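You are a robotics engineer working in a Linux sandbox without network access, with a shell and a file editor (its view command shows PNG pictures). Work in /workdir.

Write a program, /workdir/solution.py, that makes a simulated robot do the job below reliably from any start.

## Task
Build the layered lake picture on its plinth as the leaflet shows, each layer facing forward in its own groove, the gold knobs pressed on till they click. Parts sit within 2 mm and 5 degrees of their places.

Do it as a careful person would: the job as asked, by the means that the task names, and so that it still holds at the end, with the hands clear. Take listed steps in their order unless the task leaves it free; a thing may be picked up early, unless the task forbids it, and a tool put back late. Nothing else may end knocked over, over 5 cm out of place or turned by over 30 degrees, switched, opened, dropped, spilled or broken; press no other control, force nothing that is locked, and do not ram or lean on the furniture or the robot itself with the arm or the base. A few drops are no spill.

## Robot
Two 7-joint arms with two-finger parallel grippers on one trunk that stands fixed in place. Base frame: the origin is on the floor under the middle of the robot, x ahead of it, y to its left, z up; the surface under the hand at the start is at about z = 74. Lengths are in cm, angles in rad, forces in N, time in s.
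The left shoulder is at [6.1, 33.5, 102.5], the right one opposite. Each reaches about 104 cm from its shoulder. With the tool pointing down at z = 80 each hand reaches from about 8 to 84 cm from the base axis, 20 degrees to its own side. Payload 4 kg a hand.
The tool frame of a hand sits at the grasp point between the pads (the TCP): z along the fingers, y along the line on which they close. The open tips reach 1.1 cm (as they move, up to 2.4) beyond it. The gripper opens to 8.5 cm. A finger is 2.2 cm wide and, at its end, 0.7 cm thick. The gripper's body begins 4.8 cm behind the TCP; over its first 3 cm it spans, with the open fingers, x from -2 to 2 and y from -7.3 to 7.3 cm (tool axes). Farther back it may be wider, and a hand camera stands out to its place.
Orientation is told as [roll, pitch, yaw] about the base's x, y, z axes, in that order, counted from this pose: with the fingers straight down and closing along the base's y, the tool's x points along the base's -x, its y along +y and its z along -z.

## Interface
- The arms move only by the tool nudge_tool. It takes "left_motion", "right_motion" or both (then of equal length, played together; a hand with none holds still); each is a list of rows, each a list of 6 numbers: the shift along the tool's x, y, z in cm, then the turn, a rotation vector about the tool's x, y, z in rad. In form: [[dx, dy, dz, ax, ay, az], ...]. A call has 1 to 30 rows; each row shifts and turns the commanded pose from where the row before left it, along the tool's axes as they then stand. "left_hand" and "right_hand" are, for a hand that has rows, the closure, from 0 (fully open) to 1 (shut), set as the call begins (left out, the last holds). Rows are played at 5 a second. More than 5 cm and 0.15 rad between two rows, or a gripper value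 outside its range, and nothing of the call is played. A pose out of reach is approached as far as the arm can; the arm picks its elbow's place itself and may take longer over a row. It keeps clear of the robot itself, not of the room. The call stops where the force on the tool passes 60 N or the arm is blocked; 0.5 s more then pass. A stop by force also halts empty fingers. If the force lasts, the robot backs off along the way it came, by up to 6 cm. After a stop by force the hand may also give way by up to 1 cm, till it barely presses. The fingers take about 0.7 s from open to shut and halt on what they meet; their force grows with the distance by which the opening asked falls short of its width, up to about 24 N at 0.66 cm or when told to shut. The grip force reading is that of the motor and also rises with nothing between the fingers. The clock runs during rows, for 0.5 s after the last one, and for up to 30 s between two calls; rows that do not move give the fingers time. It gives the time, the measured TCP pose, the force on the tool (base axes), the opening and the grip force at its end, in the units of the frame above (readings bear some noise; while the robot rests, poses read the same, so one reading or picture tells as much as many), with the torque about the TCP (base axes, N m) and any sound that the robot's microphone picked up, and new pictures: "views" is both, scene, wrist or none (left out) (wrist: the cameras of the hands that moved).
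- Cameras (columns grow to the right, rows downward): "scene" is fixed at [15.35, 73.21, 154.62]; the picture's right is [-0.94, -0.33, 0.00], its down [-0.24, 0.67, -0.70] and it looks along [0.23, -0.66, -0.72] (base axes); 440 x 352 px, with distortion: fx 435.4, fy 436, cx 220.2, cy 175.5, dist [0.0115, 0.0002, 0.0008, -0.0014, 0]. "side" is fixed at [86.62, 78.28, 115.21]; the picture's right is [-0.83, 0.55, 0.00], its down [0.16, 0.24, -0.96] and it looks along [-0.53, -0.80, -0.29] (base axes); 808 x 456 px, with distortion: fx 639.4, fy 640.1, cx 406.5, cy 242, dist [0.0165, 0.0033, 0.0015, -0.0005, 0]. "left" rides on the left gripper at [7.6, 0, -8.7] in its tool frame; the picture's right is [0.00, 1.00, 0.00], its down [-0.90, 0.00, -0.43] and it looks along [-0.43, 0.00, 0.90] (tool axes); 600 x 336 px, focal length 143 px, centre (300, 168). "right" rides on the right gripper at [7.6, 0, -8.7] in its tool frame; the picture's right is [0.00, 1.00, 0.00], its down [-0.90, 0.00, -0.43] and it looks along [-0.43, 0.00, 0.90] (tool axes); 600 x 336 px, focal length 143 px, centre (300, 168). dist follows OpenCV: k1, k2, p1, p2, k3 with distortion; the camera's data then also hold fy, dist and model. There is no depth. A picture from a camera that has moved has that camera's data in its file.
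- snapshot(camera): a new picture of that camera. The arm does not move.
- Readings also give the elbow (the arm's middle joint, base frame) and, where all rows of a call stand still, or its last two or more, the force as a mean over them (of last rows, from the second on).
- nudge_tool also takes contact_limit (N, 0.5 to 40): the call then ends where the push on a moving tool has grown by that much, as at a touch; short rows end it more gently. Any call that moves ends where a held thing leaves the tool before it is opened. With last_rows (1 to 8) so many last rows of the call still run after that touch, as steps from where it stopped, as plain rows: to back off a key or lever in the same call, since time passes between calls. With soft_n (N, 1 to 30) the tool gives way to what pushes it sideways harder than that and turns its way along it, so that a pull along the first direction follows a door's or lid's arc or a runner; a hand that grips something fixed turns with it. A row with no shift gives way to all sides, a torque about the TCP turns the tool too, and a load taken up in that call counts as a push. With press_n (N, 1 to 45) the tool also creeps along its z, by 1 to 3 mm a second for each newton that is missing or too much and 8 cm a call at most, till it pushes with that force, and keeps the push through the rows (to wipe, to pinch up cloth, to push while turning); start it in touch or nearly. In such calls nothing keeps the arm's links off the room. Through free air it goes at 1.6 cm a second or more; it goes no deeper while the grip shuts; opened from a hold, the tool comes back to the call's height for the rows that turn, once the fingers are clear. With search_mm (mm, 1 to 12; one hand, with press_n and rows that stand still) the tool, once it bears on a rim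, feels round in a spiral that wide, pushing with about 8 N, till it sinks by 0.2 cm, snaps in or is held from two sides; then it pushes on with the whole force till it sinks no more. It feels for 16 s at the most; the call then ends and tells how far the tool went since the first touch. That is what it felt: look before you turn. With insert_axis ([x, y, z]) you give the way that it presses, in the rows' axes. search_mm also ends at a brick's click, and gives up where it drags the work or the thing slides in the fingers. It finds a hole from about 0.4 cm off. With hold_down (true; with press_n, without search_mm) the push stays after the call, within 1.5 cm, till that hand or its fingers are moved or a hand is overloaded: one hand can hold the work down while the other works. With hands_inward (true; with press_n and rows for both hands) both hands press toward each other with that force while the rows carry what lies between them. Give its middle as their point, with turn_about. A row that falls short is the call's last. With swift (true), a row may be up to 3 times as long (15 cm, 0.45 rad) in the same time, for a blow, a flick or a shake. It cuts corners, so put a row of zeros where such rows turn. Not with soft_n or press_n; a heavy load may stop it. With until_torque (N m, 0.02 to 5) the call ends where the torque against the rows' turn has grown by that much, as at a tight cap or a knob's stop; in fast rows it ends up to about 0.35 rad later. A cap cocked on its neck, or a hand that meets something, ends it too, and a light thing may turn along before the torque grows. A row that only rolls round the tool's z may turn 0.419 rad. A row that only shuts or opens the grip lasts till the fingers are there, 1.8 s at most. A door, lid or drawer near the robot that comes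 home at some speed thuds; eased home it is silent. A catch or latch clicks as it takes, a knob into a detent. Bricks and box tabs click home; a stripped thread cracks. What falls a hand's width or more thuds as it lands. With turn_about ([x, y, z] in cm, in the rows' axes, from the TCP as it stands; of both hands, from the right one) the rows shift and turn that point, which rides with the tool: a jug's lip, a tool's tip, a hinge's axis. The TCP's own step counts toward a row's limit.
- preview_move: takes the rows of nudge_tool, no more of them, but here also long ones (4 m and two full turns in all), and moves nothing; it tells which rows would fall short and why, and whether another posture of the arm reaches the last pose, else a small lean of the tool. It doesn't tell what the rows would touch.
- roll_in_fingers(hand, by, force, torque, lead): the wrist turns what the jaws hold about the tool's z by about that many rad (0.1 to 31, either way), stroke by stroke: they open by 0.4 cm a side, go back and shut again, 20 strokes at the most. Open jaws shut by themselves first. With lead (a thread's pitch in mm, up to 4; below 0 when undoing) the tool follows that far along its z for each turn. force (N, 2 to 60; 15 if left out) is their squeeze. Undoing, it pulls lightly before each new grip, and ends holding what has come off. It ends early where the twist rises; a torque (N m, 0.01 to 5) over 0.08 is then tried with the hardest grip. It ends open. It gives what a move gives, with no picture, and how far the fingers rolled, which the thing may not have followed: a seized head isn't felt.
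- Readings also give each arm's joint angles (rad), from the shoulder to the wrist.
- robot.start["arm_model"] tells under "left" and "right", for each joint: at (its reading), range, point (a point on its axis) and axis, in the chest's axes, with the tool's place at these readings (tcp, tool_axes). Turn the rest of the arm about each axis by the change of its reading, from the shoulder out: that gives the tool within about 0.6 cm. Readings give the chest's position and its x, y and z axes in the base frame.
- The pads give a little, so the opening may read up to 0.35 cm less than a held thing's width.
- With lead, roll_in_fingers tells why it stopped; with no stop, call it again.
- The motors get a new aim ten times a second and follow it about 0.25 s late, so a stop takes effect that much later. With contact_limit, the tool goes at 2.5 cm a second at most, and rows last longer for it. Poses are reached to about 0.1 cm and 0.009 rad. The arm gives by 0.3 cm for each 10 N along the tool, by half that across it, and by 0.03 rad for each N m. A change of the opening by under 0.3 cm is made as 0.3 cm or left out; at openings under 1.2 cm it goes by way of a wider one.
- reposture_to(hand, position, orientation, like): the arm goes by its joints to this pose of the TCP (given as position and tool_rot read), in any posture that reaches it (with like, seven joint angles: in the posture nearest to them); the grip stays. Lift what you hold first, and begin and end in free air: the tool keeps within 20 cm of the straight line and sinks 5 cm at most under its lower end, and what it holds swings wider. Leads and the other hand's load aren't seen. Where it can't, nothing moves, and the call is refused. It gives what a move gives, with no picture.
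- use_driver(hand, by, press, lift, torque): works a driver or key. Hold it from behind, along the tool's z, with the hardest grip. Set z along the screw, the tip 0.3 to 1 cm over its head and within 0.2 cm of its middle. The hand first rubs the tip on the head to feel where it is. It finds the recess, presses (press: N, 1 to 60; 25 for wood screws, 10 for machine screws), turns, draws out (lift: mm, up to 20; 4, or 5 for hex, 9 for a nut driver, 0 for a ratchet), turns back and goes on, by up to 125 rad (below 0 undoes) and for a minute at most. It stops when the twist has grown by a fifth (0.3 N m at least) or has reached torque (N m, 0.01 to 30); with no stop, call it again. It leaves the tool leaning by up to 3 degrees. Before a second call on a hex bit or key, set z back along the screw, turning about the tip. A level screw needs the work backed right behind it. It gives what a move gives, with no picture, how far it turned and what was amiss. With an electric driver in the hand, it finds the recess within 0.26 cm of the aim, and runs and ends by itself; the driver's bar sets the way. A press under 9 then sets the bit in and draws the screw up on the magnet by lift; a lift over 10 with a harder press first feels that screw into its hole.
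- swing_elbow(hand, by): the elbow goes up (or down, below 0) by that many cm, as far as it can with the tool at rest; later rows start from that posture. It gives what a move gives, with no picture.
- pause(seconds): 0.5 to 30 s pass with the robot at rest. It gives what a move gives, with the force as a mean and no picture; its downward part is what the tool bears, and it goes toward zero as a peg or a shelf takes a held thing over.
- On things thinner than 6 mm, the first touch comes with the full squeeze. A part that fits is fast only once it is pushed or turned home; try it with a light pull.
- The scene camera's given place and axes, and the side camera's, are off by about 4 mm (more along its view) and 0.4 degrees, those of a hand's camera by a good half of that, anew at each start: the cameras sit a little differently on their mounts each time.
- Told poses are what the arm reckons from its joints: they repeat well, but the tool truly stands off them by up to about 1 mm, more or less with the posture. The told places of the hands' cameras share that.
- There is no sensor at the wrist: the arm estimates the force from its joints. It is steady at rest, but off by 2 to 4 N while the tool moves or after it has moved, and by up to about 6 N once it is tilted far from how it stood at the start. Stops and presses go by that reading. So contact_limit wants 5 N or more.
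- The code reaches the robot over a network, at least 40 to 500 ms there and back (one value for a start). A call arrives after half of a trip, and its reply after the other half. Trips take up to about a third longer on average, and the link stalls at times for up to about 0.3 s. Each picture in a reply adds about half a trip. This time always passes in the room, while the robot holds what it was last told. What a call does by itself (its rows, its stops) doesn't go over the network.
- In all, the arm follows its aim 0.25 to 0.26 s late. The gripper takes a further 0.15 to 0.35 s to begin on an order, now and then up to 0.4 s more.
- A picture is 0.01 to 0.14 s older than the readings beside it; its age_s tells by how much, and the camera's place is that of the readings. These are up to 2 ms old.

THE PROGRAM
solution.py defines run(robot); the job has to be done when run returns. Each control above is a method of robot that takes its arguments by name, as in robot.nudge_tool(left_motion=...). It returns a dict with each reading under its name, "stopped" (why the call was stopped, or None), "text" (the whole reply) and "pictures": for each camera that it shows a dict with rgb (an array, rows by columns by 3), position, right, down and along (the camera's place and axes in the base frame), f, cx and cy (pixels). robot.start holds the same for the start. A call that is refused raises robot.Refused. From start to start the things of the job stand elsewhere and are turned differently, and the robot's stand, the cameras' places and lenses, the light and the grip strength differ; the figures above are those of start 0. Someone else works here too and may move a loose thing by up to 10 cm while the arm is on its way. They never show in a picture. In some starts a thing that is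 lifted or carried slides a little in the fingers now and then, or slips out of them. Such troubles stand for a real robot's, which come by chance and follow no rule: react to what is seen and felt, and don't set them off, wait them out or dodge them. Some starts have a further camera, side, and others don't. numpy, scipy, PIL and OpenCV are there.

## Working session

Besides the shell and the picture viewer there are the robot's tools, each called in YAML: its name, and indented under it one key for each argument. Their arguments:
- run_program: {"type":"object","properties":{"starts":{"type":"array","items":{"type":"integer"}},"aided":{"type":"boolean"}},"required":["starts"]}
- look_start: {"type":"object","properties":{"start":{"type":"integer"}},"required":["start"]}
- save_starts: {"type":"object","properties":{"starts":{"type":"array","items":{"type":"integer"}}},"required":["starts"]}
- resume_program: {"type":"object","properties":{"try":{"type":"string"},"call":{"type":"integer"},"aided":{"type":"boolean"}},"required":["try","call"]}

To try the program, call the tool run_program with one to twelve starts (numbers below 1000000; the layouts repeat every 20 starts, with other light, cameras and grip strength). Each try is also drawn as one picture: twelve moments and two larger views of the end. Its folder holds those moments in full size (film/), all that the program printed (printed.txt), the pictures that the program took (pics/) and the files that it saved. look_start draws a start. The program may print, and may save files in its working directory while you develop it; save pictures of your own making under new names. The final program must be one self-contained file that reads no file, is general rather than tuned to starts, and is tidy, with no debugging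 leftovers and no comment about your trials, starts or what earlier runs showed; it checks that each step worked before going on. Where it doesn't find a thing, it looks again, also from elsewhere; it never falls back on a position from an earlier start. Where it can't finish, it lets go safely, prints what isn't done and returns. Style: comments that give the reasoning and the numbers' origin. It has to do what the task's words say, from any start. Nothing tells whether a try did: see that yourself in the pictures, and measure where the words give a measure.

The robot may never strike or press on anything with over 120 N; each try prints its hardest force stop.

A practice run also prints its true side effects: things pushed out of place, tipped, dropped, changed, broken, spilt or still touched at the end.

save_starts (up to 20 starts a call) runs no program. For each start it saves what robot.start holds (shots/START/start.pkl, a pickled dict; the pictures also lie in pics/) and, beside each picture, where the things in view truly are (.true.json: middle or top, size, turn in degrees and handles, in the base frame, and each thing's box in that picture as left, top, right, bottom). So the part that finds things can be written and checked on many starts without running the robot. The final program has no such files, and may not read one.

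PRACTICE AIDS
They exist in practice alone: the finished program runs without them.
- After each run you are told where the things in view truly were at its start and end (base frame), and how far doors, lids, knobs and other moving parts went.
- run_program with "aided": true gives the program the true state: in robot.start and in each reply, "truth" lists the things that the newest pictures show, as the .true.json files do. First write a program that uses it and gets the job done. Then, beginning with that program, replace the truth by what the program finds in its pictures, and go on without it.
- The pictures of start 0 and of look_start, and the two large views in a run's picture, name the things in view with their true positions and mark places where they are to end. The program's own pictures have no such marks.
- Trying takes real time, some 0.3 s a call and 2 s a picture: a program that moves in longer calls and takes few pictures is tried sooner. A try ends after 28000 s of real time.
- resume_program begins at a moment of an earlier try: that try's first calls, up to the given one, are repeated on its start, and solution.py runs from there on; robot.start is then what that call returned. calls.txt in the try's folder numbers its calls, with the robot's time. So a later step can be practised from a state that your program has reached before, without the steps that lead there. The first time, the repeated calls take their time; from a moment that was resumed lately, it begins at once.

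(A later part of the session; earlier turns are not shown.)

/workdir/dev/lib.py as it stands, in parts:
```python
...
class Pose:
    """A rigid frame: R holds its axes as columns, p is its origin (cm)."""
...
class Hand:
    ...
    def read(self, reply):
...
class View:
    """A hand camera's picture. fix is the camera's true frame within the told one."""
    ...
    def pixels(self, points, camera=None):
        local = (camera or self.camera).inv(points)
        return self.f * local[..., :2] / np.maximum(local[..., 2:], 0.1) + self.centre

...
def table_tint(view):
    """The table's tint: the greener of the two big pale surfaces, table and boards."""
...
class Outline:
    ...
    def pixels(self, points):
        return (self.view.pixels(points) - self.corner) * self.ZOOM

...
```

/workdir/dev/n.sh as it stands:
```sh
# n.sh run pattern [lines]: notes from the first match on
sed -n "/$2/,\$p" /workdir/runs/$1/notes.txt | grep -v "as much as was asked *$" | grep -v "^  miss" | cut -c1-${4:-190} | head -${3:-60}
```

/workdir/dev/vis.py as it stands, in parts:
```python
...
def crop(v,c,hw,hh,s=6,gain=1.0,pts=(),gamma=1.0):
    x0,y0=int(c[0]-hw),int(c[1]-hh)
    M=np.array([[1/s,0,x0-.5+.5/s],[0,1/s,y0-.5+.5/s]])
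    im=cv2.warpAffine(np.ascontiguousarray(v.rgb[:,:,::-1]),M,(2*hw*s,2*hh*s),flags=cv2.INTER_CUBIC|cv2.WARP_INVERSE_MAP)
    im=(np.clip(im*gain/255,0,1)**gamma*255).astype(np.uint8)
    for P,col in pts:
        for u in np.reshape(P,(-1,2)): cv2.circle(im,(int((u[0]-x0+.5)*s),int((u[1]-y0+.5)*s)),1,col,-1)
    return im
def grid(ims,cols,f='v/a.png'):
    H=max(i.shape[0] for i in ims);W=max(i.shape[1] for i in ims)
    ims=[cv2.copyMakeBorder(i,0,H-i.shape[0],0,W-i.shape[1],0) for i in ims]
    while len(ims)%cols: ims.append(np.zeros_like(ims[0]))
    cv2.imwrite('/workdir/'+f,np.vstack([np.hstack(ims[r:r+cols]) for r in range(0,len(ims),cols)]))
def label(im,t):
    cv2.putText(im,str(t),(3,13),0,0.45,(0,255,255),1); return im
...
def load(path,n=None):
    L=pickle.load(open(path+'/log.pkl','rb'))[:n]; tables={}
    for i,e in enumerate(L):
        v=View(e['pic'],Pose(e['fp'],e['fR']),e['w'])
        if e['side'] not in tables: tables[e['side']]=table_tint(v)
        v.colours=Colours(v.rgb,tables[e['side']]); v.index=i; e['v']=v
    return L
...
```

run_program:
  starts: [201,205,216,302,306,313,403,409,412,417,410,418]
  aided: true

```text
start 201: the program ran to its end; ended at 846 s after 392 calls; force stops 0; side effects: none; picture: runs/032_start201/film.png
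truly, at the start (base frame, cm): picture plinth middle [55.5, 1.6, 75.2], turned 80.0 degrees; grooved frame side middle [61.5, -16.3, 81.5], turned -90.0 degrees; grooved frame side middle [61.5, -23.3, 81.5], turned -90.0 degrees; window mount middle [45.2, 28.3, 79.6], turned -92.0 degrees; reeds layer middle [52.8, 28.1, 79.6], turned -92.0 degrees; boat layer middle [60.4, 27.9, 79.6], turned -92.0 degrees; lake layer middle [41.4, 28.4, 79.6], turned -92.0 degrees; pines layer middle [64.2, 27.8, 79.6], turned -92.0 degrees; mountain layer middle [49.0, 28.2, 79.6], turned -92.0 degrees; sky layer middle [56.6, 28.0, 79.6], turned -92.0 degrees; open top plate middle [54.0, -31.3, 75.9], turned 0.0 degrees; pegged paper rose middle [46.0, -15.5, 76.1], turned -56.0 degrees; pegged paper rose middle [40.1, -28.7, 76.1], turned -170.0 degrees; gold knob middle [52.9, -11.4, 75.8], turned -52.0 degrees; gold knob middle [40.9, -20.1, 75.8], turned 16.0 degrees; picture layer board middle [52.8, 28.1, 75.0], turned -92.0 degrees
truly, at the end (base frame, cm): picture plinth middle [55.4, 1.6, 75.2], turned 80.0 degrees; grooved frame side middle [55.3, 8.4, 81.5], turned -100.0 degrees; grooved frame side middle [52.8, -4.8, 81.5], turned 79.0 degrees; window mount middle [56.4, 1.4, 81.2], turned 79.0 degrees; reeds layer middle [55.7, 1.6, 81.2], turned 80.0 degrees; boat layer middle [54.8, 1.7, 81.2], turned 80.0 degrees; lake layer middle [54.0, 1.9, 81.2], turned 79.0 degrees; pines layer middle [53.2, 2.0, 81.2], turned 79.0 degrees; mountain layer middle [52.5, 2.1, 81.2], turned 80.0 degrees; sky layer middle [51.7, 2.3, 81.2], turned 80.0 degrees; open top plate middle [54.0, 1.8, 86.6], turned 79.0 degrees; pegged paper rose middle [58.2, -3.1, 76.4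], turned -64.0 degrees; pegged paper rose middle [59.2, 5.0, 77.2], turned -24.0 degrees; gold knob middle [52.8, -5.0, 87.9], turned -26.0 degrees; gold knob middle [55.3, 8.7, 87.9], turned 41.0 degrees; cardboard base middle [55.2, -43.9, 74.5], turned 92.0 degrees
!! set_rose the fingers closed to 1.60 cm, not 2.20
The lake picture is built.

start 205: the program ran to its end; ended at 649 s after 375 calls; force stops 0; side effects: none; picture: runs/032_start205/film.png
truly, at the start (base frame, cm): picture plinth middle [31.9, 0.8, 75.2], turned 104.0 degrees; grooved frame side middle [46.5, -16.2, 81.5], turned -90.0 degrees; grooved frame side middle [46.5, -23.2, 81.5], turned -90.0 degrees; window mount middle [30.7, 28.2, 79.6], turned -93.0 degrees; reeds layer middle [38.3, 27.7, 79.6], turned -93.0 degrees; boat layer middle [45.9, 27.3, 79.6], turned -93.0 degrees; lake layer middle [26.9, 28.4, 79.6], turned -93.0 degrees; pines layer middle [49.7, 27.1, 79.6], turned -93.0 degrees; mountain layer middle [34.5, 27.9, 79.6], turned -93.0 degrees; sky layer middle [42.1, 27.5, 79.6], turned -93.0 degrees; open top plate middle [39.0, -31.3, 75.9], turned 0.0 degrees; pegged paper rose middle [27.3, -31.0, 76.1], turned 117.0 degrees; pegged paper rose middle [31.4, -19.3, 76.1], turned -130.0 degrees; gold knob middle [40.3, -20.5, 75.8], turned -80.0 degrees; gold knob middle [49.0, -6.2, 75.0], turned 83.0 degrees; picture frame board middle [39.0, -23.5, 75.2], turned -90.0 degrees
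truly, at the end (base frame, cm): picture plinth middle [31.9, 0.6, 75.2], turned 98.0 degrees; grooved frame side middle [29.6, 7.1, 81.5], turned -82.0 degrees; grooved frame side middle [31.5, -6.2, 81.5], turned 98.0 degrees; window mount middle [32.9, 0.8, 81.2], turned 98.0 degrees; reeds layer middle [32.2, 0.7, 81.2], turned 98.0 degrees; boat layer middle [31.4, 0.6, 81.2], turned 98.0 degrees; lake layer middle [30.6, 0.5, 81.2], turned 98.0 degrees; pines layer middle [29.8, 0.3, 81.2], turned 98.0 degrees; mountain layer middle [29.0, 0.2, 81.2], turned 98.0 degrees; sky layer middle [28.2, 0.1, 81.2], turned 98.0 degrees; open top plate middle [30.5, 0.5, 86.5], turned 98.0 degrees; pegged paper rose middle [36.0, -2.8, 76.4], turned -151.0 degrees; pegged paper rose middle [34.9, 5.1, 76.4], turned -99.0 degrees; gold knob middle [31.6, -6.4, 87.9], turned -52.0 degrees; gold knob middle [29.6, 7.3, 87.9], turned 108.0 degrees; cardboard base middle [41.4, -43.9, 74.5], turned 90.0 degrees
The lake picture is built.

start 216: the program ran to its end; ended at 635 s after 381 calls; force stops 0; side effects: none; picture: runs/032_start216/film.png
truly, at the start (base frame, cm): picture plinth middle [43.0, -7.5, 75.2], turned -90.0 degrees; grooved frame side middle [49.5, -25.8, 81.5], turned -88.0 degrees; grooved frame side middle [49.7, -32.8, 81.5], turned -88.0 degrees; window mount middle [35.3, 16.4, 79.6], turned -86.0 degrees; reeds layer middle [42.8, 16.9, 79.6], turned -86.0 degrees; boat layer middle [50.4, 17.5, 79.6], turned -86.0 degrees; lake layer middle [31.5, 16.1, 79.6], turned -86.0 degrees; pines layer middle [54.2, 17.8, 79.6], turned -86.0 degrees; mountain layer middle [39.0, 16.7, 79.6], turned -86.0 degrees; sky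 layer middle [46.6, 17.2, 79.6], turned -86.0 degrees; open top plate middle [42.5, -41.1, 75.9], turned 2.0 degrees; pegged paper rose middle [33.1, -15.2, 75.3], turned 94.0 degrees; pegged paper rose middle [41.5, -34.2, 76.1], turned 115.0 degrees; gold knob middle [30.1, -36.8, 75.8], turned -86.0 degrees; gold knob middle [47.0, -19.1, 74.9], turned -6.0 degrees; picture layer board middle [42.8, 16.9, 75.0], turned -86.0 degrees
truly, at the end (base frame, cm): picture plinth middle [43.0, -7.5, 75.2], turned -90.0 degrees; grooved frame side middle [44.5, -0.9, 81.5], turned -90.0 degrees; grooved frame side middle [44.4, -14.3, 81.5], turned 90.0 degrees; window mount middle [42.0, -7.6, 81.2], turned -90.0 degrees; reeds layer middle [42.8, -7.6, 81.2], turned -90.0 degrees; boat layer middle [43.6, -7.6, 81.2], turned -90.0 degrees; lake layer middle [44.4, -7.6, 81.2], turned -90.0 degrees; pines layer middle [45.3, -7.6, 81.2], turned -90.0 degrees; mountain layer middle [46.1, -7.6, 81.2], turned -90.0 degrees; sky layer middle [46.8, -7.6, 81.2], turned -90.0 degrees; open top plate middle [44.5, -7.6, 86.5], turned 89.0 degrees; pegged paper rose middle [39.5, -3.5, 76.4], turned 134.0 degrees; pegged paper rose middle [39.5, -11.5, 76.4], turned -169.0 degrees; gold knob middle [44.4, -14.5, 87.9], turned -50.0 degrees; gold knob middle [44.5, -0.6, 87.9], turned 32.0 degrees; cardboard base middle [44.0, -53.9, 74.5], turned 90.0 degrees
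The lake picture is built.

start 302: the program ran to its end; ended at 871 s after 500 calls; force stops 0; side effects: none; picture: runs/032_start302/film.png
truly, at the start (base frame, cm): picture plinth middle [39.2, 2.7, 75.2], turned 53.0 degrees; grooved frame side middle [51.5, -16.2, 81.5], turned -90.0 degrees; grooved frame side middle [51.5, -23.2, 81.5], turned -90.0 degrees; window mount middle [34.7, 27.9, 79.6], turned -88.0 degrees; reeds layer middle [42.3, 28.2, 79.6], turned -88.0 degrees; boat layer middle [49.9, 28.6, 79.6], turned -88.0 degrees; lake layer middle [30.9, 27.8, 79.6], turned -88.0 degrees; pines layer middle [53.7, 28.7, 79.6], turned -88.0 degrees; mountain layer middle [38.5, 28.1, 79.6], turned -88.0 degrees; sky layer middle [46.1, 28.4, 79.6], turned -88.0 degrees; open top plate middle [44.0, -31.3, 75.9], turned 0.0 degrees; pegged paper rose middle [32.3, -30.6, 76.1], turned 161.0 degrees; pegged paper rose middle [40.3, -16.7, 76.4], turned 44.0 degrees; gold knob middle [27.5, -25.5, 74.9], turned -102.0 degrees; gold knob middle [36.2, -9.6, 74.9], turned 178.0 degrees; picture frame board middle [44.0, -23.5, 75.2], turned -90.0 degrees
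truly, at the end (base frame, cm): picture plinth middle [39.1, 2.7, 75.2], turned 53.0 degrees; grooved frame side middle [42.1, 8.9, 81.5], turned -127.0 degrees; grooved frame side middle [33.9, -1.8, 81.5], turned 53.0 degrees; window mount middle [40.0, 2.1, 81.2], turned 53.0 degrees; reeds layer middle [39.3, 2.6, 81.2], turned 53.0 degrees; boat layer middle [38.6, 3.1, 81.2], turned 53.0 degrees; lake layer middle [38.0, 3.6, 81.2], turned 52.0 degrees; pines layer middle [37.3, 4.1, 81.2], turned 52.0 degrees; mountain layer middle [36.7, 4.5, 81.2], turned 53.0 degrees; sky layer middle [36.1, 5.0, 81.2], turned 52.0 degrees; open top plate middle [38.0, 3.6, 86.5], turned 53.0 degrees; pegged paper rose middle [39.5, -2.7, 76.4], turned -142.0 degrees; pegged paper rose middle [44.3, 3.7, 76.4], turned -82.0 degrees; gold knob middle [42.2, 9.1, 87.9], turned 134.0 degrees; gold knob middle [33.8, -2.0, 87.9], turned -146.0 degrees; cardboard base middle [47.4, -43.3, 74.5], turned 88.0 degrees
!! set_knob the gold knob can't be gripped as it lies
The lake picture is built.

start 306: the program ran to its end; ended at 995 s after 470 calls; force stops 0; side effects: none; picture: runs/032_start306/film.png
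truly, at the start (base frame, cm): picture plinth middle [55.6, 3.3, 75.2], turned 14.0 degrees; grooved frame side middle [60.3, -16.5, 81.5], turned -91.0 degrees; grooved frame side middle [60.1, -23.5, 81.5], turned -91.0 degrees; window mount middle [44.2, 26.6, 79.6], turned -93.0 degrees; reeds layer middle [51.8, 26.3, 79.6], turned -93.0 degrees; boat layer middle [59.4, 25.9, 79.6], turned -93.0 degrees; lake layer middle [40.4, 26.8, 79.6], turned -93.0 degrees; pines layer middle [63.2, 25.7, 79.6], turned -93.0 degrees; mountain layer middle [48.0, 26.4, 79.6], turned -93.0 degrees; sky layer middle [55.6, 26.1, 79.6], turned -93.0 degrees; open top plate middle [52.4, -31.4, 75.9], turned -1.0 degrees; pegged paper rose middle [49.5, -9.8, 74.8], turned 55.0 degrees; pegged paper rose middle [39.2, -25.7, 76.1], turned 37.0 degrees; gold knob middle [56.9, -9.7, 74.9], turned 174.0 degrees; gold knob middle [44.3, -9.8, 74.9], turned -2.0 degrees; picture layer board middle [51.8, 26.3, 75.0], turned -93.0 degrees
truly, at the end (base frame, cm): picture plinth middle [55.4, 3.3, 75.2], turned 13.0 degrees; grooved frame side middle [61.6, 6.2, 81.5], turned -167.0 degrees; grooved frame side middle [48.5, 3.2, 81.5], turned 13.0 degrees; window mount middle [55.7, 2.3, 81.2], turned 13.0 degrees; reeds layer middle [55.5, 3.2, 81.2], turned 13.0 degrees; boat layer middle [55.3, 3.9, 81.2], turned 13.0 degrees; lake layer middle [55.2, 4.7, 81.2], turned 13.0 degrees; pines layer middle [55.0, 5.5, 81.2], turned 13.0 degrees; mountain layer middle [54.8, 6.3, 81.2], turned 13.0 degrees; sky layer middle [54.6, 7.1, 81.2], turned 13.0 degrees; open top plate middle [55.1, 4.7, 86.5], turned 13.0 degrees; pegged paper rose middle [52.3, -1.1, 76.4], turned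 76.0 degrees; pegged paper rose middle [60.1, 0.7, 76.4], turned 57.0 degrees; gold knob middle [48.3, 3.1, 87.9], turned -118.0 degrees; gold knob middle [61.9, 6.3, 87.9], turned 73.0 degrees; cardboard base middle [52.7, -44.3, 74.5], turned 88.0 degrees
!! set_knob the fingers met something on their way
The lake picture is built.

start 313: the program ran to its end; ended at 772 s after 433 calls; force stops 0; side effects: none; picture: runs/032_start313/film.png
truly, at the start (base frame, cm): picture plinth middle [43.8, 8.6, 75.2], turned -26.0 degrees; grooved frame side middle [46.9, -10.5, 81.5], turned -86.0 degrees; grooved frame side middle [47.3, -17.5, 81.5], turned -86.0 degrees; window mount middle [31.4, 33.5, 79.6], turned -90.0 degrees; reeds layer middle [39.0, 33.5, 79.6], turned -90.0 degrees; boat layer middle [46.6, 33.5, 79.6], turned -90.0 degrees; lake layer middle [27.6, 33.5, 79.6], turned -90.0 degrees; pines layer middle [50.4, 33.5, 79.6], turned -90.0 degrees; mountain layer middle [35.2, 33.5, 79.6], turned -90.0 degrees; sky layer middle [42.8, 33.5, 79.6], turned -90.0 degrees; open top plate middle [40.4, -26.0, 75.9], turned 4.0 degrees; pegged paper rose middle [24.6, -17.7, 74.8], turned -106.0 degrees; pegged paper rose middle [41.1, -19.2, 76.1], turned -12.0 degrees; gold knob middle [31.6, -16.5, 75.8], turned 115.0 degrees; gold knob middle [22.9, -6.1, 74.9], turned 84.0 degrees; picture frame board middle [39.9, -18.2, 75.2], turned -86.0 degrees
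truly, at the end (base frame, cm): picture plinth middle [43.8, 8.6, 75.2], turned -26.0 degrees; grooved frame side middle [38.4, 12.8, 81.5], turned -26.0 degrees; grooved frame side middle [50.5, 6.9, 81.5], turned 154.0 degrees; window mount middle [43.4, 7.6, 81.2], turned -26.0 degrees; reeds layer middle [43.8, 8.3, 81.2], turned -26.0 degrees; boat layer middle [44.0, 9.1, 81.2], turned -26.0 degrees; lake layer middle [44.4, 9.8, 81.2], turned -26.0 degrees; pines layer middle [44.8, 10.5, 81.2], turned -26.0 degrees; mountain layer middle [45.1, 11.2, 81.2], turned -26.0 degrees; sky layer middle [45.5, 11.9, 81.2], turned -26.0 degrees; open top plate middle [44.5, 9.8, 86.5], turned 154.0 degrees; pegged paper rose middle [38.6, 7.1, 76.4], turned 109.0 degrees; pegged paper rose middle [45.8, 3.6, 76.4], turned -42.0 degrees; gold knob middle [38.2, 12.9, 87.9], turned 139.0 degrees; gold knob middle [50.7, 6.8, 87.9], turned 123.0 degrees; cardboard base middle [38.0, -39.4, 74.5], turned 95.0 degrees
The lake picture is built.

start 403: the program ran to its end; ended at 569 s after 338 calls; force stops 0; side effects: none; picture: runs/032_start403/film.png
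truly, at the start (base frame, cm): picture plinth middle [38.5, 2.4, 75.2], turned 67.0 degrees; grooved frame side middle [51.5, -16.2, 81.5], turned -90.0 degrees; grooved frame side middle [51.5, -23.2, 81.5], turned -90.0 degrees; window mount middle [36.4, 28.5, 79.6], turned -90.0 degrees; reeds layer middle [44.0, 28.5, 79.6], turned -90.0 degrees; boat layer middle [51.6, 28.5, 79.6], turned -90.0 degrees; lake layer middle [32.6, 28.5, 79.6], turned -90.0 degrees; pines layer middle [55.4, 28.5, 79.6], turned -90.0 degrees; mountain layer middle [40.2, 28.5, 79.6], turned -90.0 degrees; sky layer middle [47.8, 28.5, 79.6], turned -90.0 degrees; open top plate middle [44.0, -31.3, 75.9], turned 0.0 degrees; pegged paper rose middle [46.6, -11.4, 76.1], turned 76.0 degrees; pegged paper rose middle [41.2, -11.3, 76.1], turned -106.0 degrees; gold knob middle [30.7, -28.7, 75.8], turned -105.0 degrees; gold knob middle [41.4, -18.4, 75.8], turned 70.0 degrees; picture layer board middle [44.0, 28.5, 75.0], turned -90.0 degrees
truly, at the end (base frame, cm): picture plinth middle [38.6, 2.3, 75.2], turned 67.0 degrees; grooved frame side middle [39.9, 9.1, 81.5], turned -112.0 degrees; grooved frame side middle [34.7, -3.3, 81.5], turned 67.0 degrees; window mount middle [39.5, 2.0, 81.2], turned 67.0 degrees; reeds layer middle [38.8, 2.3, 81.2], turned 67.0 degrees; boat layer middle [38.0, 2.7, 81.2], turned 67.0 degrees; lake layer middle [37.3, 3.0, 81.2], turned 67.0 degrees; pines layer middle [36.5, 3.3, 81.2], turned 67.0 degrees; mountain layer middle [35.8, 3.6, 81.2], turned 67.0 degrees; sky layer middle [35.1, 3.9, 81.2], turned 67.0 degrees; open top plate middle [37.2, 2.9, 86.6], turned 67.0 degrees; pegged paper rose middle [40.4, -2.7, 76.4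], turned 81.0 degrees; pegged paper rose middle [43.4, 4.7, 76.4], turned -67.0 degrees; gold knob middle [40.0, 9.4, 87.9], turned -56.0 degrees; gold knob middle [34.6, -3.5, 87.9], turned 103.0 degrees; cardboard base middle [46.1, -43.8, 74.5], turned 94.0 degrees
The lake picture is built.

start 409: the program ran to its end; ended at 618 s after 352 calls; force stops 0; side effects: none; picture: runs/032_start409/film.png
truly, at the start (base frame, cm): picture plinth middle [36.1, -9.3, 75.2], turned 95.0 degrees; grooved frame side middle [51.5, -26.2, 81.5], turned -90.0 degrees; grooved frame side middle [51.5, -33.2, 81.5], turned -90.0 degrees; window mount middle [37.3, 17.3, 79.6], turned -97.0 degrees; reeds layer middle [44.8, 16.3, 79.6], turned -97.0 degrees; boat layer middle [52.4, 15.4, 79.6], turned -97.0 degrees; lake layer middle [33.5, 17.7, 79.6], turned -97.0 degrees; pines layer middle [56.2, 14.9, 79.6], turned -97.0 degrees; mountain layer middle [41.1, 16.8, 79.6], turned -97.0 degrees; sky layer middle [48.6, 15.9, 79.6], turned -97.0 degrees; open top plate middle [44.0, -41.3, 75.9], turned 0.0 degrees; pegged paper rose middle [29.7, -36.4, 75.3], turned 46.0 degrees; pegged paper rose middle [31.0, -24.0, 76.1], turned -117.0 degrees; gold knob middle [37.5, -21.5, 75.8], turned 27.0 degrees; gold knob middle [44.5, -30.4, 75.8], turned 97.0 degrees; picture layer board middle [44.8, 16.3, 75.0], turned -97.0 degrees
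truly, at the end (base frame, cm): picture plinth middle [35.9, -9.5, 75.2], turned 94.0 degrees; grooved frame side middle [34.0, -2.9, 81.5], turned -86.0 degrees; grooved frame side middle [35.0, -16.3, 81.5], turned 94.0 degrees; window mount middle [36.9, -9.4, 81.2], turned 94.0 degrees; reeds layer middle [36.1, -9.5, 81.2], turned 94.0 degrees; boat layer middle [35.2, -9.5, 81.2], turned 94.0 degrees; lake layer middle [34.5, -9.6, 81.2], turned 94.0 degrees; pines layer middle [33.7, -9.7, 81.2], turned 94.0 degrees; mountain layer middle [32.9, -9.7, 81.2], turned 94.0 degrees; sky layer middle [32.1, -9.8, 81.2], turned 94.0 degrees; open top plate middle [34.4, -9.6, 86.5], turned 94.0 degrees; pegged paper rose middle [39.7, -13.3, 76.4], turned 111.0 degrees; pegged paper rose middle [39.2, -5.3, 76.4], turned -68.0 degrees; gold knob middle [35.0, -16.6, 87.9], turned 86.0 degrees; gold knob middle [34.0, -2.7, 87.9], turned 136.0 degrees; cardboard base middle [41.2, -53.6, 74.5], turned 90.0 degrees
The lake picture is built.

start 412: the program ran to its end; ended at 649 s after 355 calls; force stops 0; side effects: none; picture: runs/032_start412/film.png
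truly, at the start (base frame, cm): picture plinth middle [45.9, 1.4, 75.2], turned 180.0 degrees; grooved frame side middle [51.5, -16.3, 81.5], turned -90.0 degrees; grooved frame side middle [51.5, -23.3, 81.5], turned -90.0 degrees; window mount middle [37.5, 27.1, 79.6], turned -81.0 degrees; reeds layer middle [45.0, 28.2, 79.6], turned -81.0 degrees; boat layer middle [52.5, 29.3, 79.6], turned -81.0 degrees; lake layer middle [33.7, 26.5, 79.6], turned -81.0 degrees; pines layer middle [56.3, 29.9, 79.6], turned -81.0 degrees; mountain layer middle [41.2, 27.6, 79.6], turned -81.0 degrees; sky layer middle [48.8, 28.8, 79.6], turned -81.0 degrees; open top plate middle [44.0, -31.3, 75.9], turned 0.0 degrees; pegged paper rose middle [29.3, -21.7, 75.3], turned -107.0 degrees; pegged paper rose middle [32.2, -28.1, 76.1], turned 135.0 degrees; gold knob middle [33.9, -21.3, 75.8], turned -101.0 degrees; gold knob middle [48.5, -8.6, 75.0], turned -104.0 degrees; picture layer board middle [45.0, 28.2, 75.0], turned -81.0 degrees
truly, at the end (base frame, cm): picture plinth middle [45.8, 1.6, 75.2], turned -180.0 degrees; grooved frame side middle [52.5, 0.3, 81.5], turned -180.0 degrees; grooved frame side middle [39.1, 0.2, 81.5], turned 1.0 degrees; window mount middle [45.8, 2.7, 81.2], turned -179.0 degrees; reeds layer middle [45.8, 1.9, 81.2], turned -179.0 degrees; boat layer middle [45.8, 1.1, 81.2], turned -179.0 degrees; lake layer middle [45.8, 0.3, 81.2], turned -180.0 degrees; pines layer middle [45.9, -0.5, 81.2], turned -179.0 degrees; mountain layer middle [45.9, -1.3, 81.2], turned -179.0 degrees; sky layer middle [45.9, -2.1, 81.2], turned -179.0 degrees; open top plate middle [45.8, 0.3, 86.5], turned 1.0 degrees; pegged paper rose middle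 [49.7, 5.2, 76.4], turned -126.0 degrees; pegged paper rose middle [41.7, 5.2, 76.4], turned 115.0 degrees; gold knob middle [38.8, 0.2, 87.9], turned -85.0 degrees; gold knob middle [52.7, 0.3, 87.9], turned -80.0 degrees; cardboard base middle [43.4, -43.9, 74.5], turned 91.0 degrees
!! set_knob the gold knob isn't where it was
The lake picture is built.

start 417: the program ran to its end; ended at 632 s after 351 calls; force stops 0; side effects: none; picture: runs/032_start417/film.png
truly, at the start (base frame, cm): picture plinth middle [42.6, 6.0, 75.2], turned -75.0 degrees; grooved frame side middle [45.1, -11.9, 81.5], turned -92.0 degrees; grooved frame side middle [44.8, -18.9, 81.5], turned -92.0 degrees; window mount middle [29.7, 32.8, 79.6], turned -95.0 degrees; reeds layer middle [37.2, 32.1, 79.6], turned -95.0 degrees; boat layer middle [44.8, 31.4, 79.6], turned -95.0 degrees; lake layer middle [25.9, 33.1, 79.6], turned -95.0 degrees; pines layer middle [48.6, 31.1, 79.6], turned -95.0 degrees; mountain layer middle [33.5, 32.4, 79.6], turned -95.0 degrees; sky layer middle [41.0, 31.7, 79.6], turned -95.0 degrees; open top plate middle [37.0, -26.6, 75.9], turned -2.0 degrees; pegged paper rose middle [31.2, -1.4, 75.3], turned 29.0 degrees; pegged paper rose middle [41.0, -7.9, 76.1], turned -83.0 degrees; gold knob middle [26.6, -20.9, 75.8], turned 178.0 degrees; gold knob middle [24.9, -9.7, 75.8], turned -20.0 degrees; picture frame board middle [37.3, -18.8, 75.2], turned -92.0 degrees
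truly, at the end (base frame, cm): picture plinth middle [42.7, 5.9, 75.2], turned -75.0 degrees; grooved frame side middle [42.4, 12.8, 81.5], turned -75.0 degrees; grooved frame side middle [45.8, -0.2, 81.5], turned 105.0 degrees; window mount middle [41.8, 5.7, 81.2], turned -75.0 degrees; reeds layer middle [42.6, 5.9, 81.2], turned -75.0 degrees; boat layer middle [43.3, 6.1, 81.2], turned -75.0 degrees; lake layer middle [44.0, 6.3, 81.2], turned -75.0 degrees; pines layer middle [44.8, 6.6, 81.2], turned -75.0 degrees; mountain layer middle [45.6, 6.8, 81.2], turned -75.0 degrees; sky layer middle [46.4, 7.0, 81.2], turned -75.0 degrees; open top plate middle [44.2, 6.3, 86.5], turned 105.0 degrees; pegged paper rose middle [38.2, 8.8, 76.4], turned 31.0 degrees; pegged paper rose middle [40.2, 1.1, 76.4], turned 167.0 degrees; gold knob middle [45.9, -0.4, 87.9], turned -145.0 degrees; gold knob middle [42.3, 13.0, 87.9], turned -23.0 degrees; cardboard base middle [40.2, -38.8, 74.5], turned 89.0 degrees
The lake picture is built.

start 410: the program ran to its end; ended at 740 s after 430 calls; force stops 0; side effects: none; picture: runs/032_start410/film.png
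truly, at the start (base frame, cm): picture plinth middle [35.7, -5.6, 75.2], turned 179.0 degrees; grooved frame side middle [46.5, -21.2, 81.5], turned -90.0 degrees; grooved frame side middle [46.5, -28.2, 81.5], turned -90.0 degrees; window mount middle [30.4, 19.9, 79.6], turned -92.0 degrees; reeds layer middle [38.0, 19.6, 79.6], turned -92.0 degrees; boat layer middle [45.6, 19.3, 79.6], turned -92.0 degrees; lake layer middle [26.6, 20.1, 79.6], turned -92.0 degrees; pines layer middle [49.4, 19.1, 79.6], turned -92.0 degrees; mountain layer middle [34.2, 19.8, 79.6], turned -92.0 degrees; sky layer middle [41.8, 19.5, 79.6], turned -92.0 degrees; open top plate middle [39.0, -36.3, 75.9], turned 0.0 degrees; pegged paper rose middle [36.7, -18.5, 75.6], turned -39.0 degrees; pegged paper rose middle [29.5, -22.9, 76.1], turned -134.0 degrees; gold knob middle [26.9, -31.1, 75.8], turned -34.0 degrees; gold knob middle [40.5, -16.1, 75.8], turned 152.0 degrees; picture layer board middle [38.0, 19.6, 75.0], turned -92.0 degrees
truly, at the end (base frame, cm): picture plinth middle [35.5, -5.7, 75.2], turned 179.0 degrees; grooved frame side middle [28.8, -6.9, 81.5], turned -1.0 degrees; grooved frame side middle [42.2, -7.2, 81.5], turned 178.0 degrees; window mount middle [35.6, -4.7, 81.2], turned 178.0 degrees; reeds layer middle [35.6, -5.5, 81.2], turned 179.0 degrees; boat layer middle [35.5, -6.3, 81.2], turned 178.0 degrees; lake layer middle [35.5, -7.1, 81.2], turned 179.0 degrees; pines layer middle [35.5, -7.9, 81.2], turned 179.0 degrees; mountain layer middle [35.4, -8.7, 81.2], turned 179.0 degrees; sky layer middle [35.4, -9.5, 81.2], turned 179.0 degrees; open top plate middle [35.5, -7.0, 86.5], turned -1.0 degrees; pegged paper rose middle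 [39.5, -2.2, 76.4], turned 164.0 degrees; pegged paper rose middle [31.6, -2.0, 76.4], turned 24.0 degrees; gold knob middle [28.5, -6.9, 87.9], turned 19.0 degrees; gold knob middle [42.4, -7.2, 87.9], turned 169.0 degrees; cardboard base middle [36.2, -49.2, 74.5], turned 92.0 degrees
!! set_layer the part slipped out of the left hand
The lake picture is built.

start 418: the program ran to its end; ended at 776 s after 453 calls; force stops 0; side effects: none; picture: runs/032_start418/film.png
truly, at the start (base frame, cm): picture plinth middle [48.6, -1.0, 75.2], turned 13.0 degrees; grooved frame side middle [56.5, -21.2, 81.5], turned -90.0 degrees; grooved frame side middle [56.5, -28.2, 81.5], turned -90.0 degrees; window mount middle [41.9, 21.4, 79.6], turned -86.0 degrees; reeds layer middle [49.4, 21.9, 79.6], turned -86.0 degrees; boat layer middle [57.0, 22.4, 79.6], turned -86.0 degrees; lake layer middle [38.1, 21.1, 79.6], turned -86.0 degrees; pines layer middle [60.8, 22.7, 79.6], turned -86.0 degrees; mountain layer middle [45.7, 21.6, 79.6], turned -86.0 degrees; sky layer middle [53.2, 22.2, 79.6], turned -86.0 degrees; open top plate middle [49.0, -36.3, 75.9], turned 0.0 degrees; pegged paper rose middle [47.2, -12.0, 75.3], turned -15.0 degrees; pegged paper rose middle [35.8, -35.2, 76.1], turned 11.0 degrees; gold knob middle [34.1, -26.8, 75.0], turned -112.0 degrees; gold knob middle [48.4, -27.7, 75.8], turned 94.0 degrees; picture frame board middle [49.0, -28.5, 75.2], turned -90.0 degrees
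truly, at the end (base frame, cm): picture plinth middle [48.4, -1.2, 75.2], turned 13.0 degrees; grooved frame side middle [54.6, 1.7, 81.5], turned -167.0 degrees; grooved frame side middle [41.5, -1.3, 81.5], turned 13.0 degrees; window mount middle [48.6, -2.1, 81.2], turned 13.0 degrees; reeds layer middle [48.4, -1.3, 81.2], turned 13.0 degrees; boat layer middle [48.3, -0.6, 81.2], turned 13.0 degrees; lake layer middle [48.1, 0.2, 81.2], turned 13.0 degrees; pines layer middle [47.9, 1.0, 81.2], turned 13.0 degrees; mountain layer middle [47.7, 1.8, 81.2], turned 13.0 degrees; sky layer middle [47.5, 2.6, 81.2], turned 13.0 degrees; open top plate middle [48.1, 0.2, 86.5], turned 13.0 degrees; pegged paper rose middle [45.3, -5.5, 76.4], turned -152.0 degrees; pegged paper rose middle [53.1, -3.8, 76.4], turned 41.0 degrees; gold knob middle [54.8, 1.8, 87.9], turned -81.0 degrees; gold knob middle [41.3, -1.3, 87.9], turned 124.0 degrees; cardboard base middle [48.8, -48.3, 74.5], turned 92.0 degrees
The lake picture is built.
```

```bash
cd /workdir; sh dev/n.sh 032_start201 "== set_rose" 70 200; grep -h "rose top" runs/032_*/notes.txt | tr '\n' ' '; grep -h "^  top " runs/032_*/notes.txt | tr '\n' ' '
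```

```text
== set_rose ['green rose', 1] right 293 t589
  small green rose 71 [ 39.99 -28.86  75.79] [0. 0. 1.] cost 1.26 lead 1.14
  way None [59.53  4.7  75.65] lean 8 pick 8 put 7 False [-0.    0.    1.76]
  before grip [ 0.02  0.02 -0.01]
  gripped 1.60 8 N [-0.09 -0.03  0.01]
!! set_rose the fingers closed to 1.60 cm, not 2.20 310 
== set_rose ['green rose', 1] right 312 t652
  small green rose 77 [ 39.53 -29.09  75.14] [ 0.88 -0.09  0.47] cost 1.76 lead 0.08
  small green rose 80 [ 39.95 -29.21  74.64] [0. 0. 1.] cost 1.84 lead 0.06
  way None [59.53  4.7  75.65] lean 8 pick 8 put 7 False [0.   0.   1.91]
  before grip [ 0.08 -0.05 -0.04]
  gripped 2.35 12 N [-0.03  0.04 -0.05]
  ~true in hand 82 pegged paper rose [-0.01  0.04  2.13] tilt 30
  ~true in hand 83 pegged paper rose [-0.05  0.17  2.15] tilt 30
  plinth 83 [ 0.02  0.06 -0.03] 0.07 [0.02 0.01] 44 107
   before swing [ 0.24  1.25 -1.07  0.81  0.88  1.52  2.03]
   #339 t731 swing r {'hand': 'right', 'by': 30} [59.27  1.8  82.42] F [-2.3  0.8  0.5] w 2.35 right hand out of reach, approached as far as the arm can: row 1 [ 0.46  1.08 -0.23  0.82  0.12  1.35  2.
  ~true in hand 84 pegged paper rose [0.01 0.13 2.14] tilt 37
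  sought plinth [54.7 -1.2 76.4]
  plinth 84 [ 0.05 -0.03  0.  ] 0.08 [0.01 0.01] 266 276
  ~true in hand 85 pegged paper rose [-0.11  0.19  2.12] tilt 30
  plinth 85 [ 0.05  0.02 -0.05] 0.43 [0.03 0.01] 32 108
  ~true in hand 86 pegged paper rose [-0.02  0.16  2.17] tilt 37
  sought plinth [54.4 -1.5 76.4]
  plinth 86 [-0.01  0.05  0.01] -0.06 [0.01 0.01] 270 276
  ~true in hand 87 pegged paper rose [-0.03  0.15  2.17] tilt 30
  plinth 87 [ 0.1  -0.06 -0.15] -0.06 [0.01 0.  ] 93 110
  front 87 [0. 0. 0.] 0.0 [0.15 0.15] 0 0
  rim -0.37
  fed [0. 0. 0.] [-0.01  0.04  0.66] 0.27 0.33
  rose top 0.81
  pressed [0.22 0.02 1.79]
== set_rose ['pink rose', -1] right 359 t773
   #361 t780 repos r {'hand': 'right'} [ 43.78 -28.    96.65] F [-0.2  0.3  0.2] w 7.0  [ 0.09  0.26 -0.05  1.83  0.02  1.05  1.95]
  small pink rose 90 [ 46.04 -15.66  75.83] [0. 0. 1.] cost 1.36 lead 1.06
  way None [58.13 -3.03 75.65] lean 15 pick 15 put 15 True [-0.4   0.    1.61]
  before grip [-0.03 -0.03  0.02]
  gripped 2.27 16 N [-0.08  0.   -0.02]
  ~true in hand 92 pegged paper rose [-0.19 -0.04  2.39] tilt 0
  ~true in hand 93 pegged paper rose [-0.25 -0.1   2.41] tilt 0
  plinth 93 [-0.12  0.07 -0.13] 0.50 [0.02 0.02] 75 83
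  front 93 [-0.04 -0.04 -0.06] 0.012340155155126346 [0.03 0.02] 75 84
  rim 0.06
  fed [0. 0. 0.] [ 0.18 -0.02  0.57] 0.79 0.76
  rose top 0.08
  rose top 0.81   rose top 0.08   rose top -0.07   rose top -0.03   rose top 0.00   rose top 0.02   rose top 0.12   rose top 0.09   rose top 0.16   rose top 0.14   rose top 0.07   rose top 0.12   rose top 0.07   rose top 0.07   rose top -0.04   rose top 0.11   rose top 0.09   rose top 0.07   rose top 0.10   rose top 0.06   rose top 0.13   rose top 0.11   rose top 0.03   rose top 0.14   top 0.19   top 0.13   top 0.16   top 0.16   top 0.14   top 0.16   top 0.13   top 0.19   top 0.22   top 0.24   top 0.18   top 0.19   top 0.23   top 0.21   top 0.24   top 0.18   top 0.24   top 0.22   top 0.17   top 0.17   top 0.21   top 0.29   top 0.18   top 0.16 
```

View /workdir/runs/032_start201/film.png

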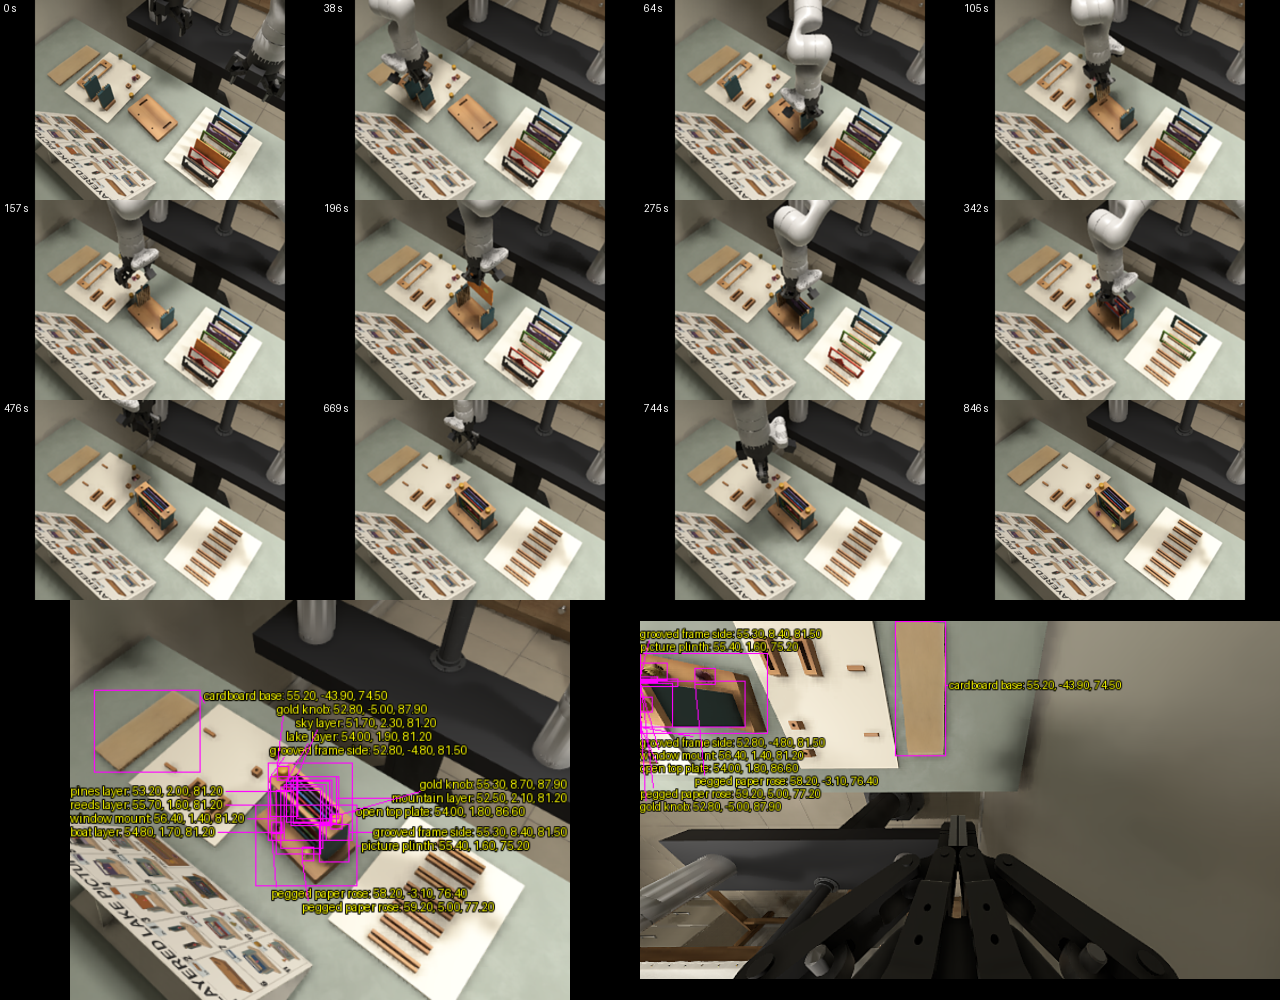

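```bash
cd /workdir; cat > dev/t92.py <<'EOF'
exec(open('/workdir/dev/vis.py').read())
L=load('runs/032_start201',92)
ims=[]
for k in (71,72,73,74,75,77,80,81,82,83,87,88):
    e=L[k]; v=e['v']; T=[t for t in e['truth'] if 'rose' in t['name']]
    t=min(T,key=lambda t:np.linalg.norm(np.array(t['centre'][:2])-([40,-29] if k<83 else [59,4]))) if T else None
    print(k,e['tag'],e['n'],t and (t['centre'],t['tilt'],t['yaw']),'w',e['w'],v.tool.p)
    c=v.pixels(np.array(t['centre'])) if t else (300,168)
    ims.append(label(crop(v,c,40,36,4,gain=1.2),k))
grid(ims,4)
EOF
python3 dev/t92.py; sed -n '298,312p' runs/032_start201/calls.txt | cut -c1-200
```

```text
71 close_looks<inspect 299 ([40.1, -28.7, 76.1], 0, -170.0) w 7.0 [ 30.4  -37.24  82.06]
72 take_small<fetch_small 301 ([40.1, -28.7, 76.1], 0, -170.0) w 3.4 [ 40.01 -29.07  82.15]
73 attempt<build 311 ([39.9, -29.0, 75.2], 29, -171.0) w 3.45 [ 39.99 -29.12  82.09]
74 look_down<locate 314 ([39.9, -29.0, 75.2], 29, -171.0) w 3.45 [ 43.21 -11.18 103.43]
75 close_looks<inspect 316 ([39.9, -29.0, 75.2], 29, -171.0) w 7.05 [ 42.36 -16.85  81.9 ]
77 close_looks<inspect 320 ([39.9, -29.0, 75.2], 29, -171.0) w 7.05 [ 28.5  -24.87  82.01]
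80 close_looks<inspect 326 ([39.9, -29.0, 75.2], 29, -171.0) w 7.05 [ 30.47 -37.11  81.69]
81 take_small<fetch_small 328 ([39.9, -29.0, 75.2], 29, -171.0) w 3.45 [ 39.74 -29.2   80.73]
82 close_on<take 335 ([39.9, -29.3, 75.2], 30, 180.0) w 2.35 [ 39.63 -29.26  77.31]
83 hover<set_rose 338 ([59.0, 1.9, 80.3], 30, -11.0) w 2.35 [59.2   1.7  82.44]
87 hover<set_rose 347 ([59.1, 2.0, 80.4], 30, -11.0) w 2.35 [59.31  1.81 82.56]
88 close_looks<inspect 363 ([59.2, 5.0, 77.2], 62, -24.0) w 7.0 [ 43.67 -28.05  81.97]
298 598.1 s nudge_tool
299 598.5 s snapshot
300 633.8 s nudge_tool
301 634.2 s snapshot
302 635.6 s nudge_tool
303 638.1 s nudge_tool
304 640.1 s nudge_tool
305 641.6 s nudge_tool
306 643.2 s nudge_tool
307 644.7 s nudge_tool
308 646.6 s nudge_tool
309 648.2 s nudge_tool
310 649.3 s nudge_tool
311 649.8 s snapshot
312 651.5 s nudge_tool
```

View /workdir/v/a.png

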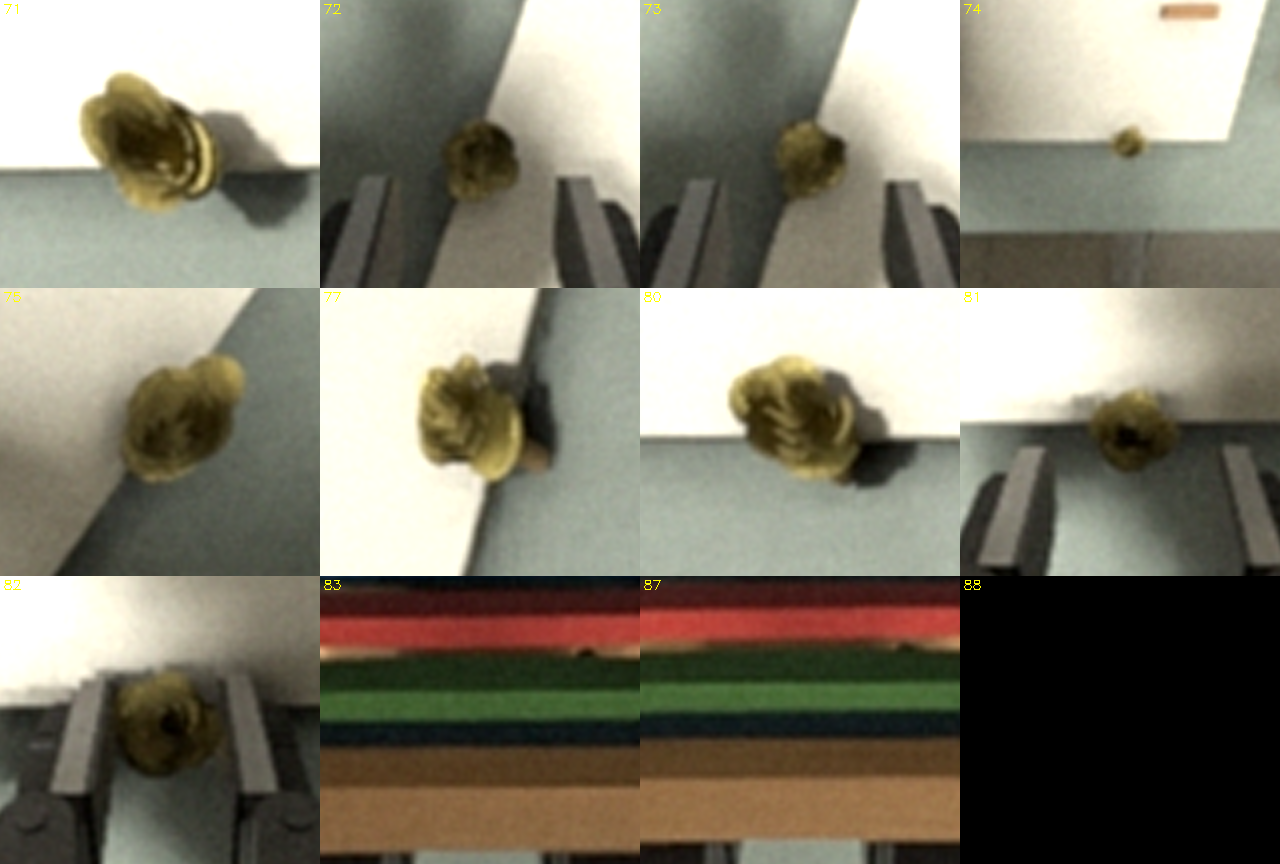

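```bash
cd /workdir; cat > dev/t93.py <<'EOF'
exec(open('/workdir/dev/vis.py').read())
import re
out=[]
for d in sorted(glob.glob('runs/03[12]_start*')):
    try: L=pickle.load(open(d+'/log.pkl','rb'))
    except Exception: continue
    tables={}
    for e in L:
        if e['side'] not in tables: tables[e['side']]=table_tint(View(e['pic'],Pose(e['fp'],e['fR']),e['w']))
    seen=set()
    for m in re.finditer(r'small (gold knob|green rose|pink rose) (\d+) \[([^\]]*)\]',open(d+'/notes.txt').read()):
        k=int(m.group(2)); p=np.array(m.group(3).split(),float); ks=[]
        for j in range(k,0,-1):
            if 'close_looks' not in L[j]['tag'] or len(ks)==6: break
            ks.insert(0,j)
        T=[t for t in L[k]['truth'] if m.group(1).split()[1] in t['name']]
        if not T: continue
        t=min(T,key=lambda t:np.linalg.norm(t['centre']-p)); key=(tuple(t['centre']),len(ks),L[k]['side'])
        if key in seen or np.linalg.norm(t['centre']-p)>2: continue
        seen.add(key)
        out.append(dict(d=d[5:],k=k,kind=m.group(1),p=p,t=t,table=tables[L[k]['side']],es=[{a:L[j][a] for a in ('pic','fp','fR','w')} for j in ks]))
pickle.dump(out,open('dev/small2.pkl','wb')); print(len(out), sorted(o['t']['tilt'] for o in out if 'rose' in o['kind']), sorted(o['t']['tilt'] for o in out if 'knob' in o['kind']))
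EOF
python3 dev/t93.py; for f in runs/03[012]*/notes.txt; do awk '/== set_rose/{r=1} /== set_knob/{r=0} r&&/  rim /{printf "%s ", $2}' $f; done; echo; for f in runs/03[012]*/notes.txt; do awk '/== set_rose/{r=0} /== set_knob/{r=1} r&&/  rim /{printf "%s ", $2}' $f; done
```

```text
161 [0, 0, 0, 0, 0, 0, 0, 0, 0, 0, 0, 0, 0, 0, 0, 0, 0, 0, 0, 0, 0, 0, 0, 0, 0, 0, 0, 0, 0, 0, 0, 0, 0, 0, 0, 0, 29, 29, 59, 59, 61, 61, 62, 62, 62, 62, 62, 62, 62, 62, 62, 62, 62, 62, 62, 62, 62, 90, 180, 180, 180, 180, 180, 180, 180, 180] [0, 0, 0, 0, 0, 0, 0, 0, 0, 0, 0, 0, 0, 0, 0, 0, 0, 0, 0, 0, 0, 0, 0, 0, 0, 0, 0, 0, 0, 0, 0, 0, 0, 0, 0, 0, 0, 0, 0, 0, 0, 0, 0, 0, 0, 0, 0, 87, 87, 87, 87, 87, 87, 87, 87, 87, 87, 90, 90, 90, 90, 90, 90, 90, 90, 90, 90, 90, 90, 90, 90, 90, 90, 90, 90, 90, 90, 90, 90, 90, 90, 90, 90, 90, 90, 90, 90, 90, 90, 90, 90, 90, 90, 90, 90]
0.03 0.06 -0.01 0.02 -0.05 -0.04 0.03 -0.08 0.01 0.03 0.02 -0.03 0.03 0.03 -0.37 0.06 0.02 0.04 0.02 0.25 -0.01 0.02 0.07 0.04 0.03 0.04 0.05 -0.02 -0.02 0.04 0.01 0.06 0.01 0.04 0.05 -0.02 0.04 0.44 
-0.04 -0.02 0.01 0.00 0.02 -0.03 -0.01 -0.09 0.05 -0.08 -0.02 -0.19 0.04 -0.01 -0.30 -0.07 -0.08 -0.35 -0.05 -0.04 0.06 -0.06 -0.04 -0.01 -0.02 -0.06 -0.22 -0.02 0.04 0.03 -0.06 -0.08 -0.07 -0.04 -0.00 -0.04 -0.03 -0.02 0.24 -0.07 0.00 0.06 -0.11 -0.03 
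```

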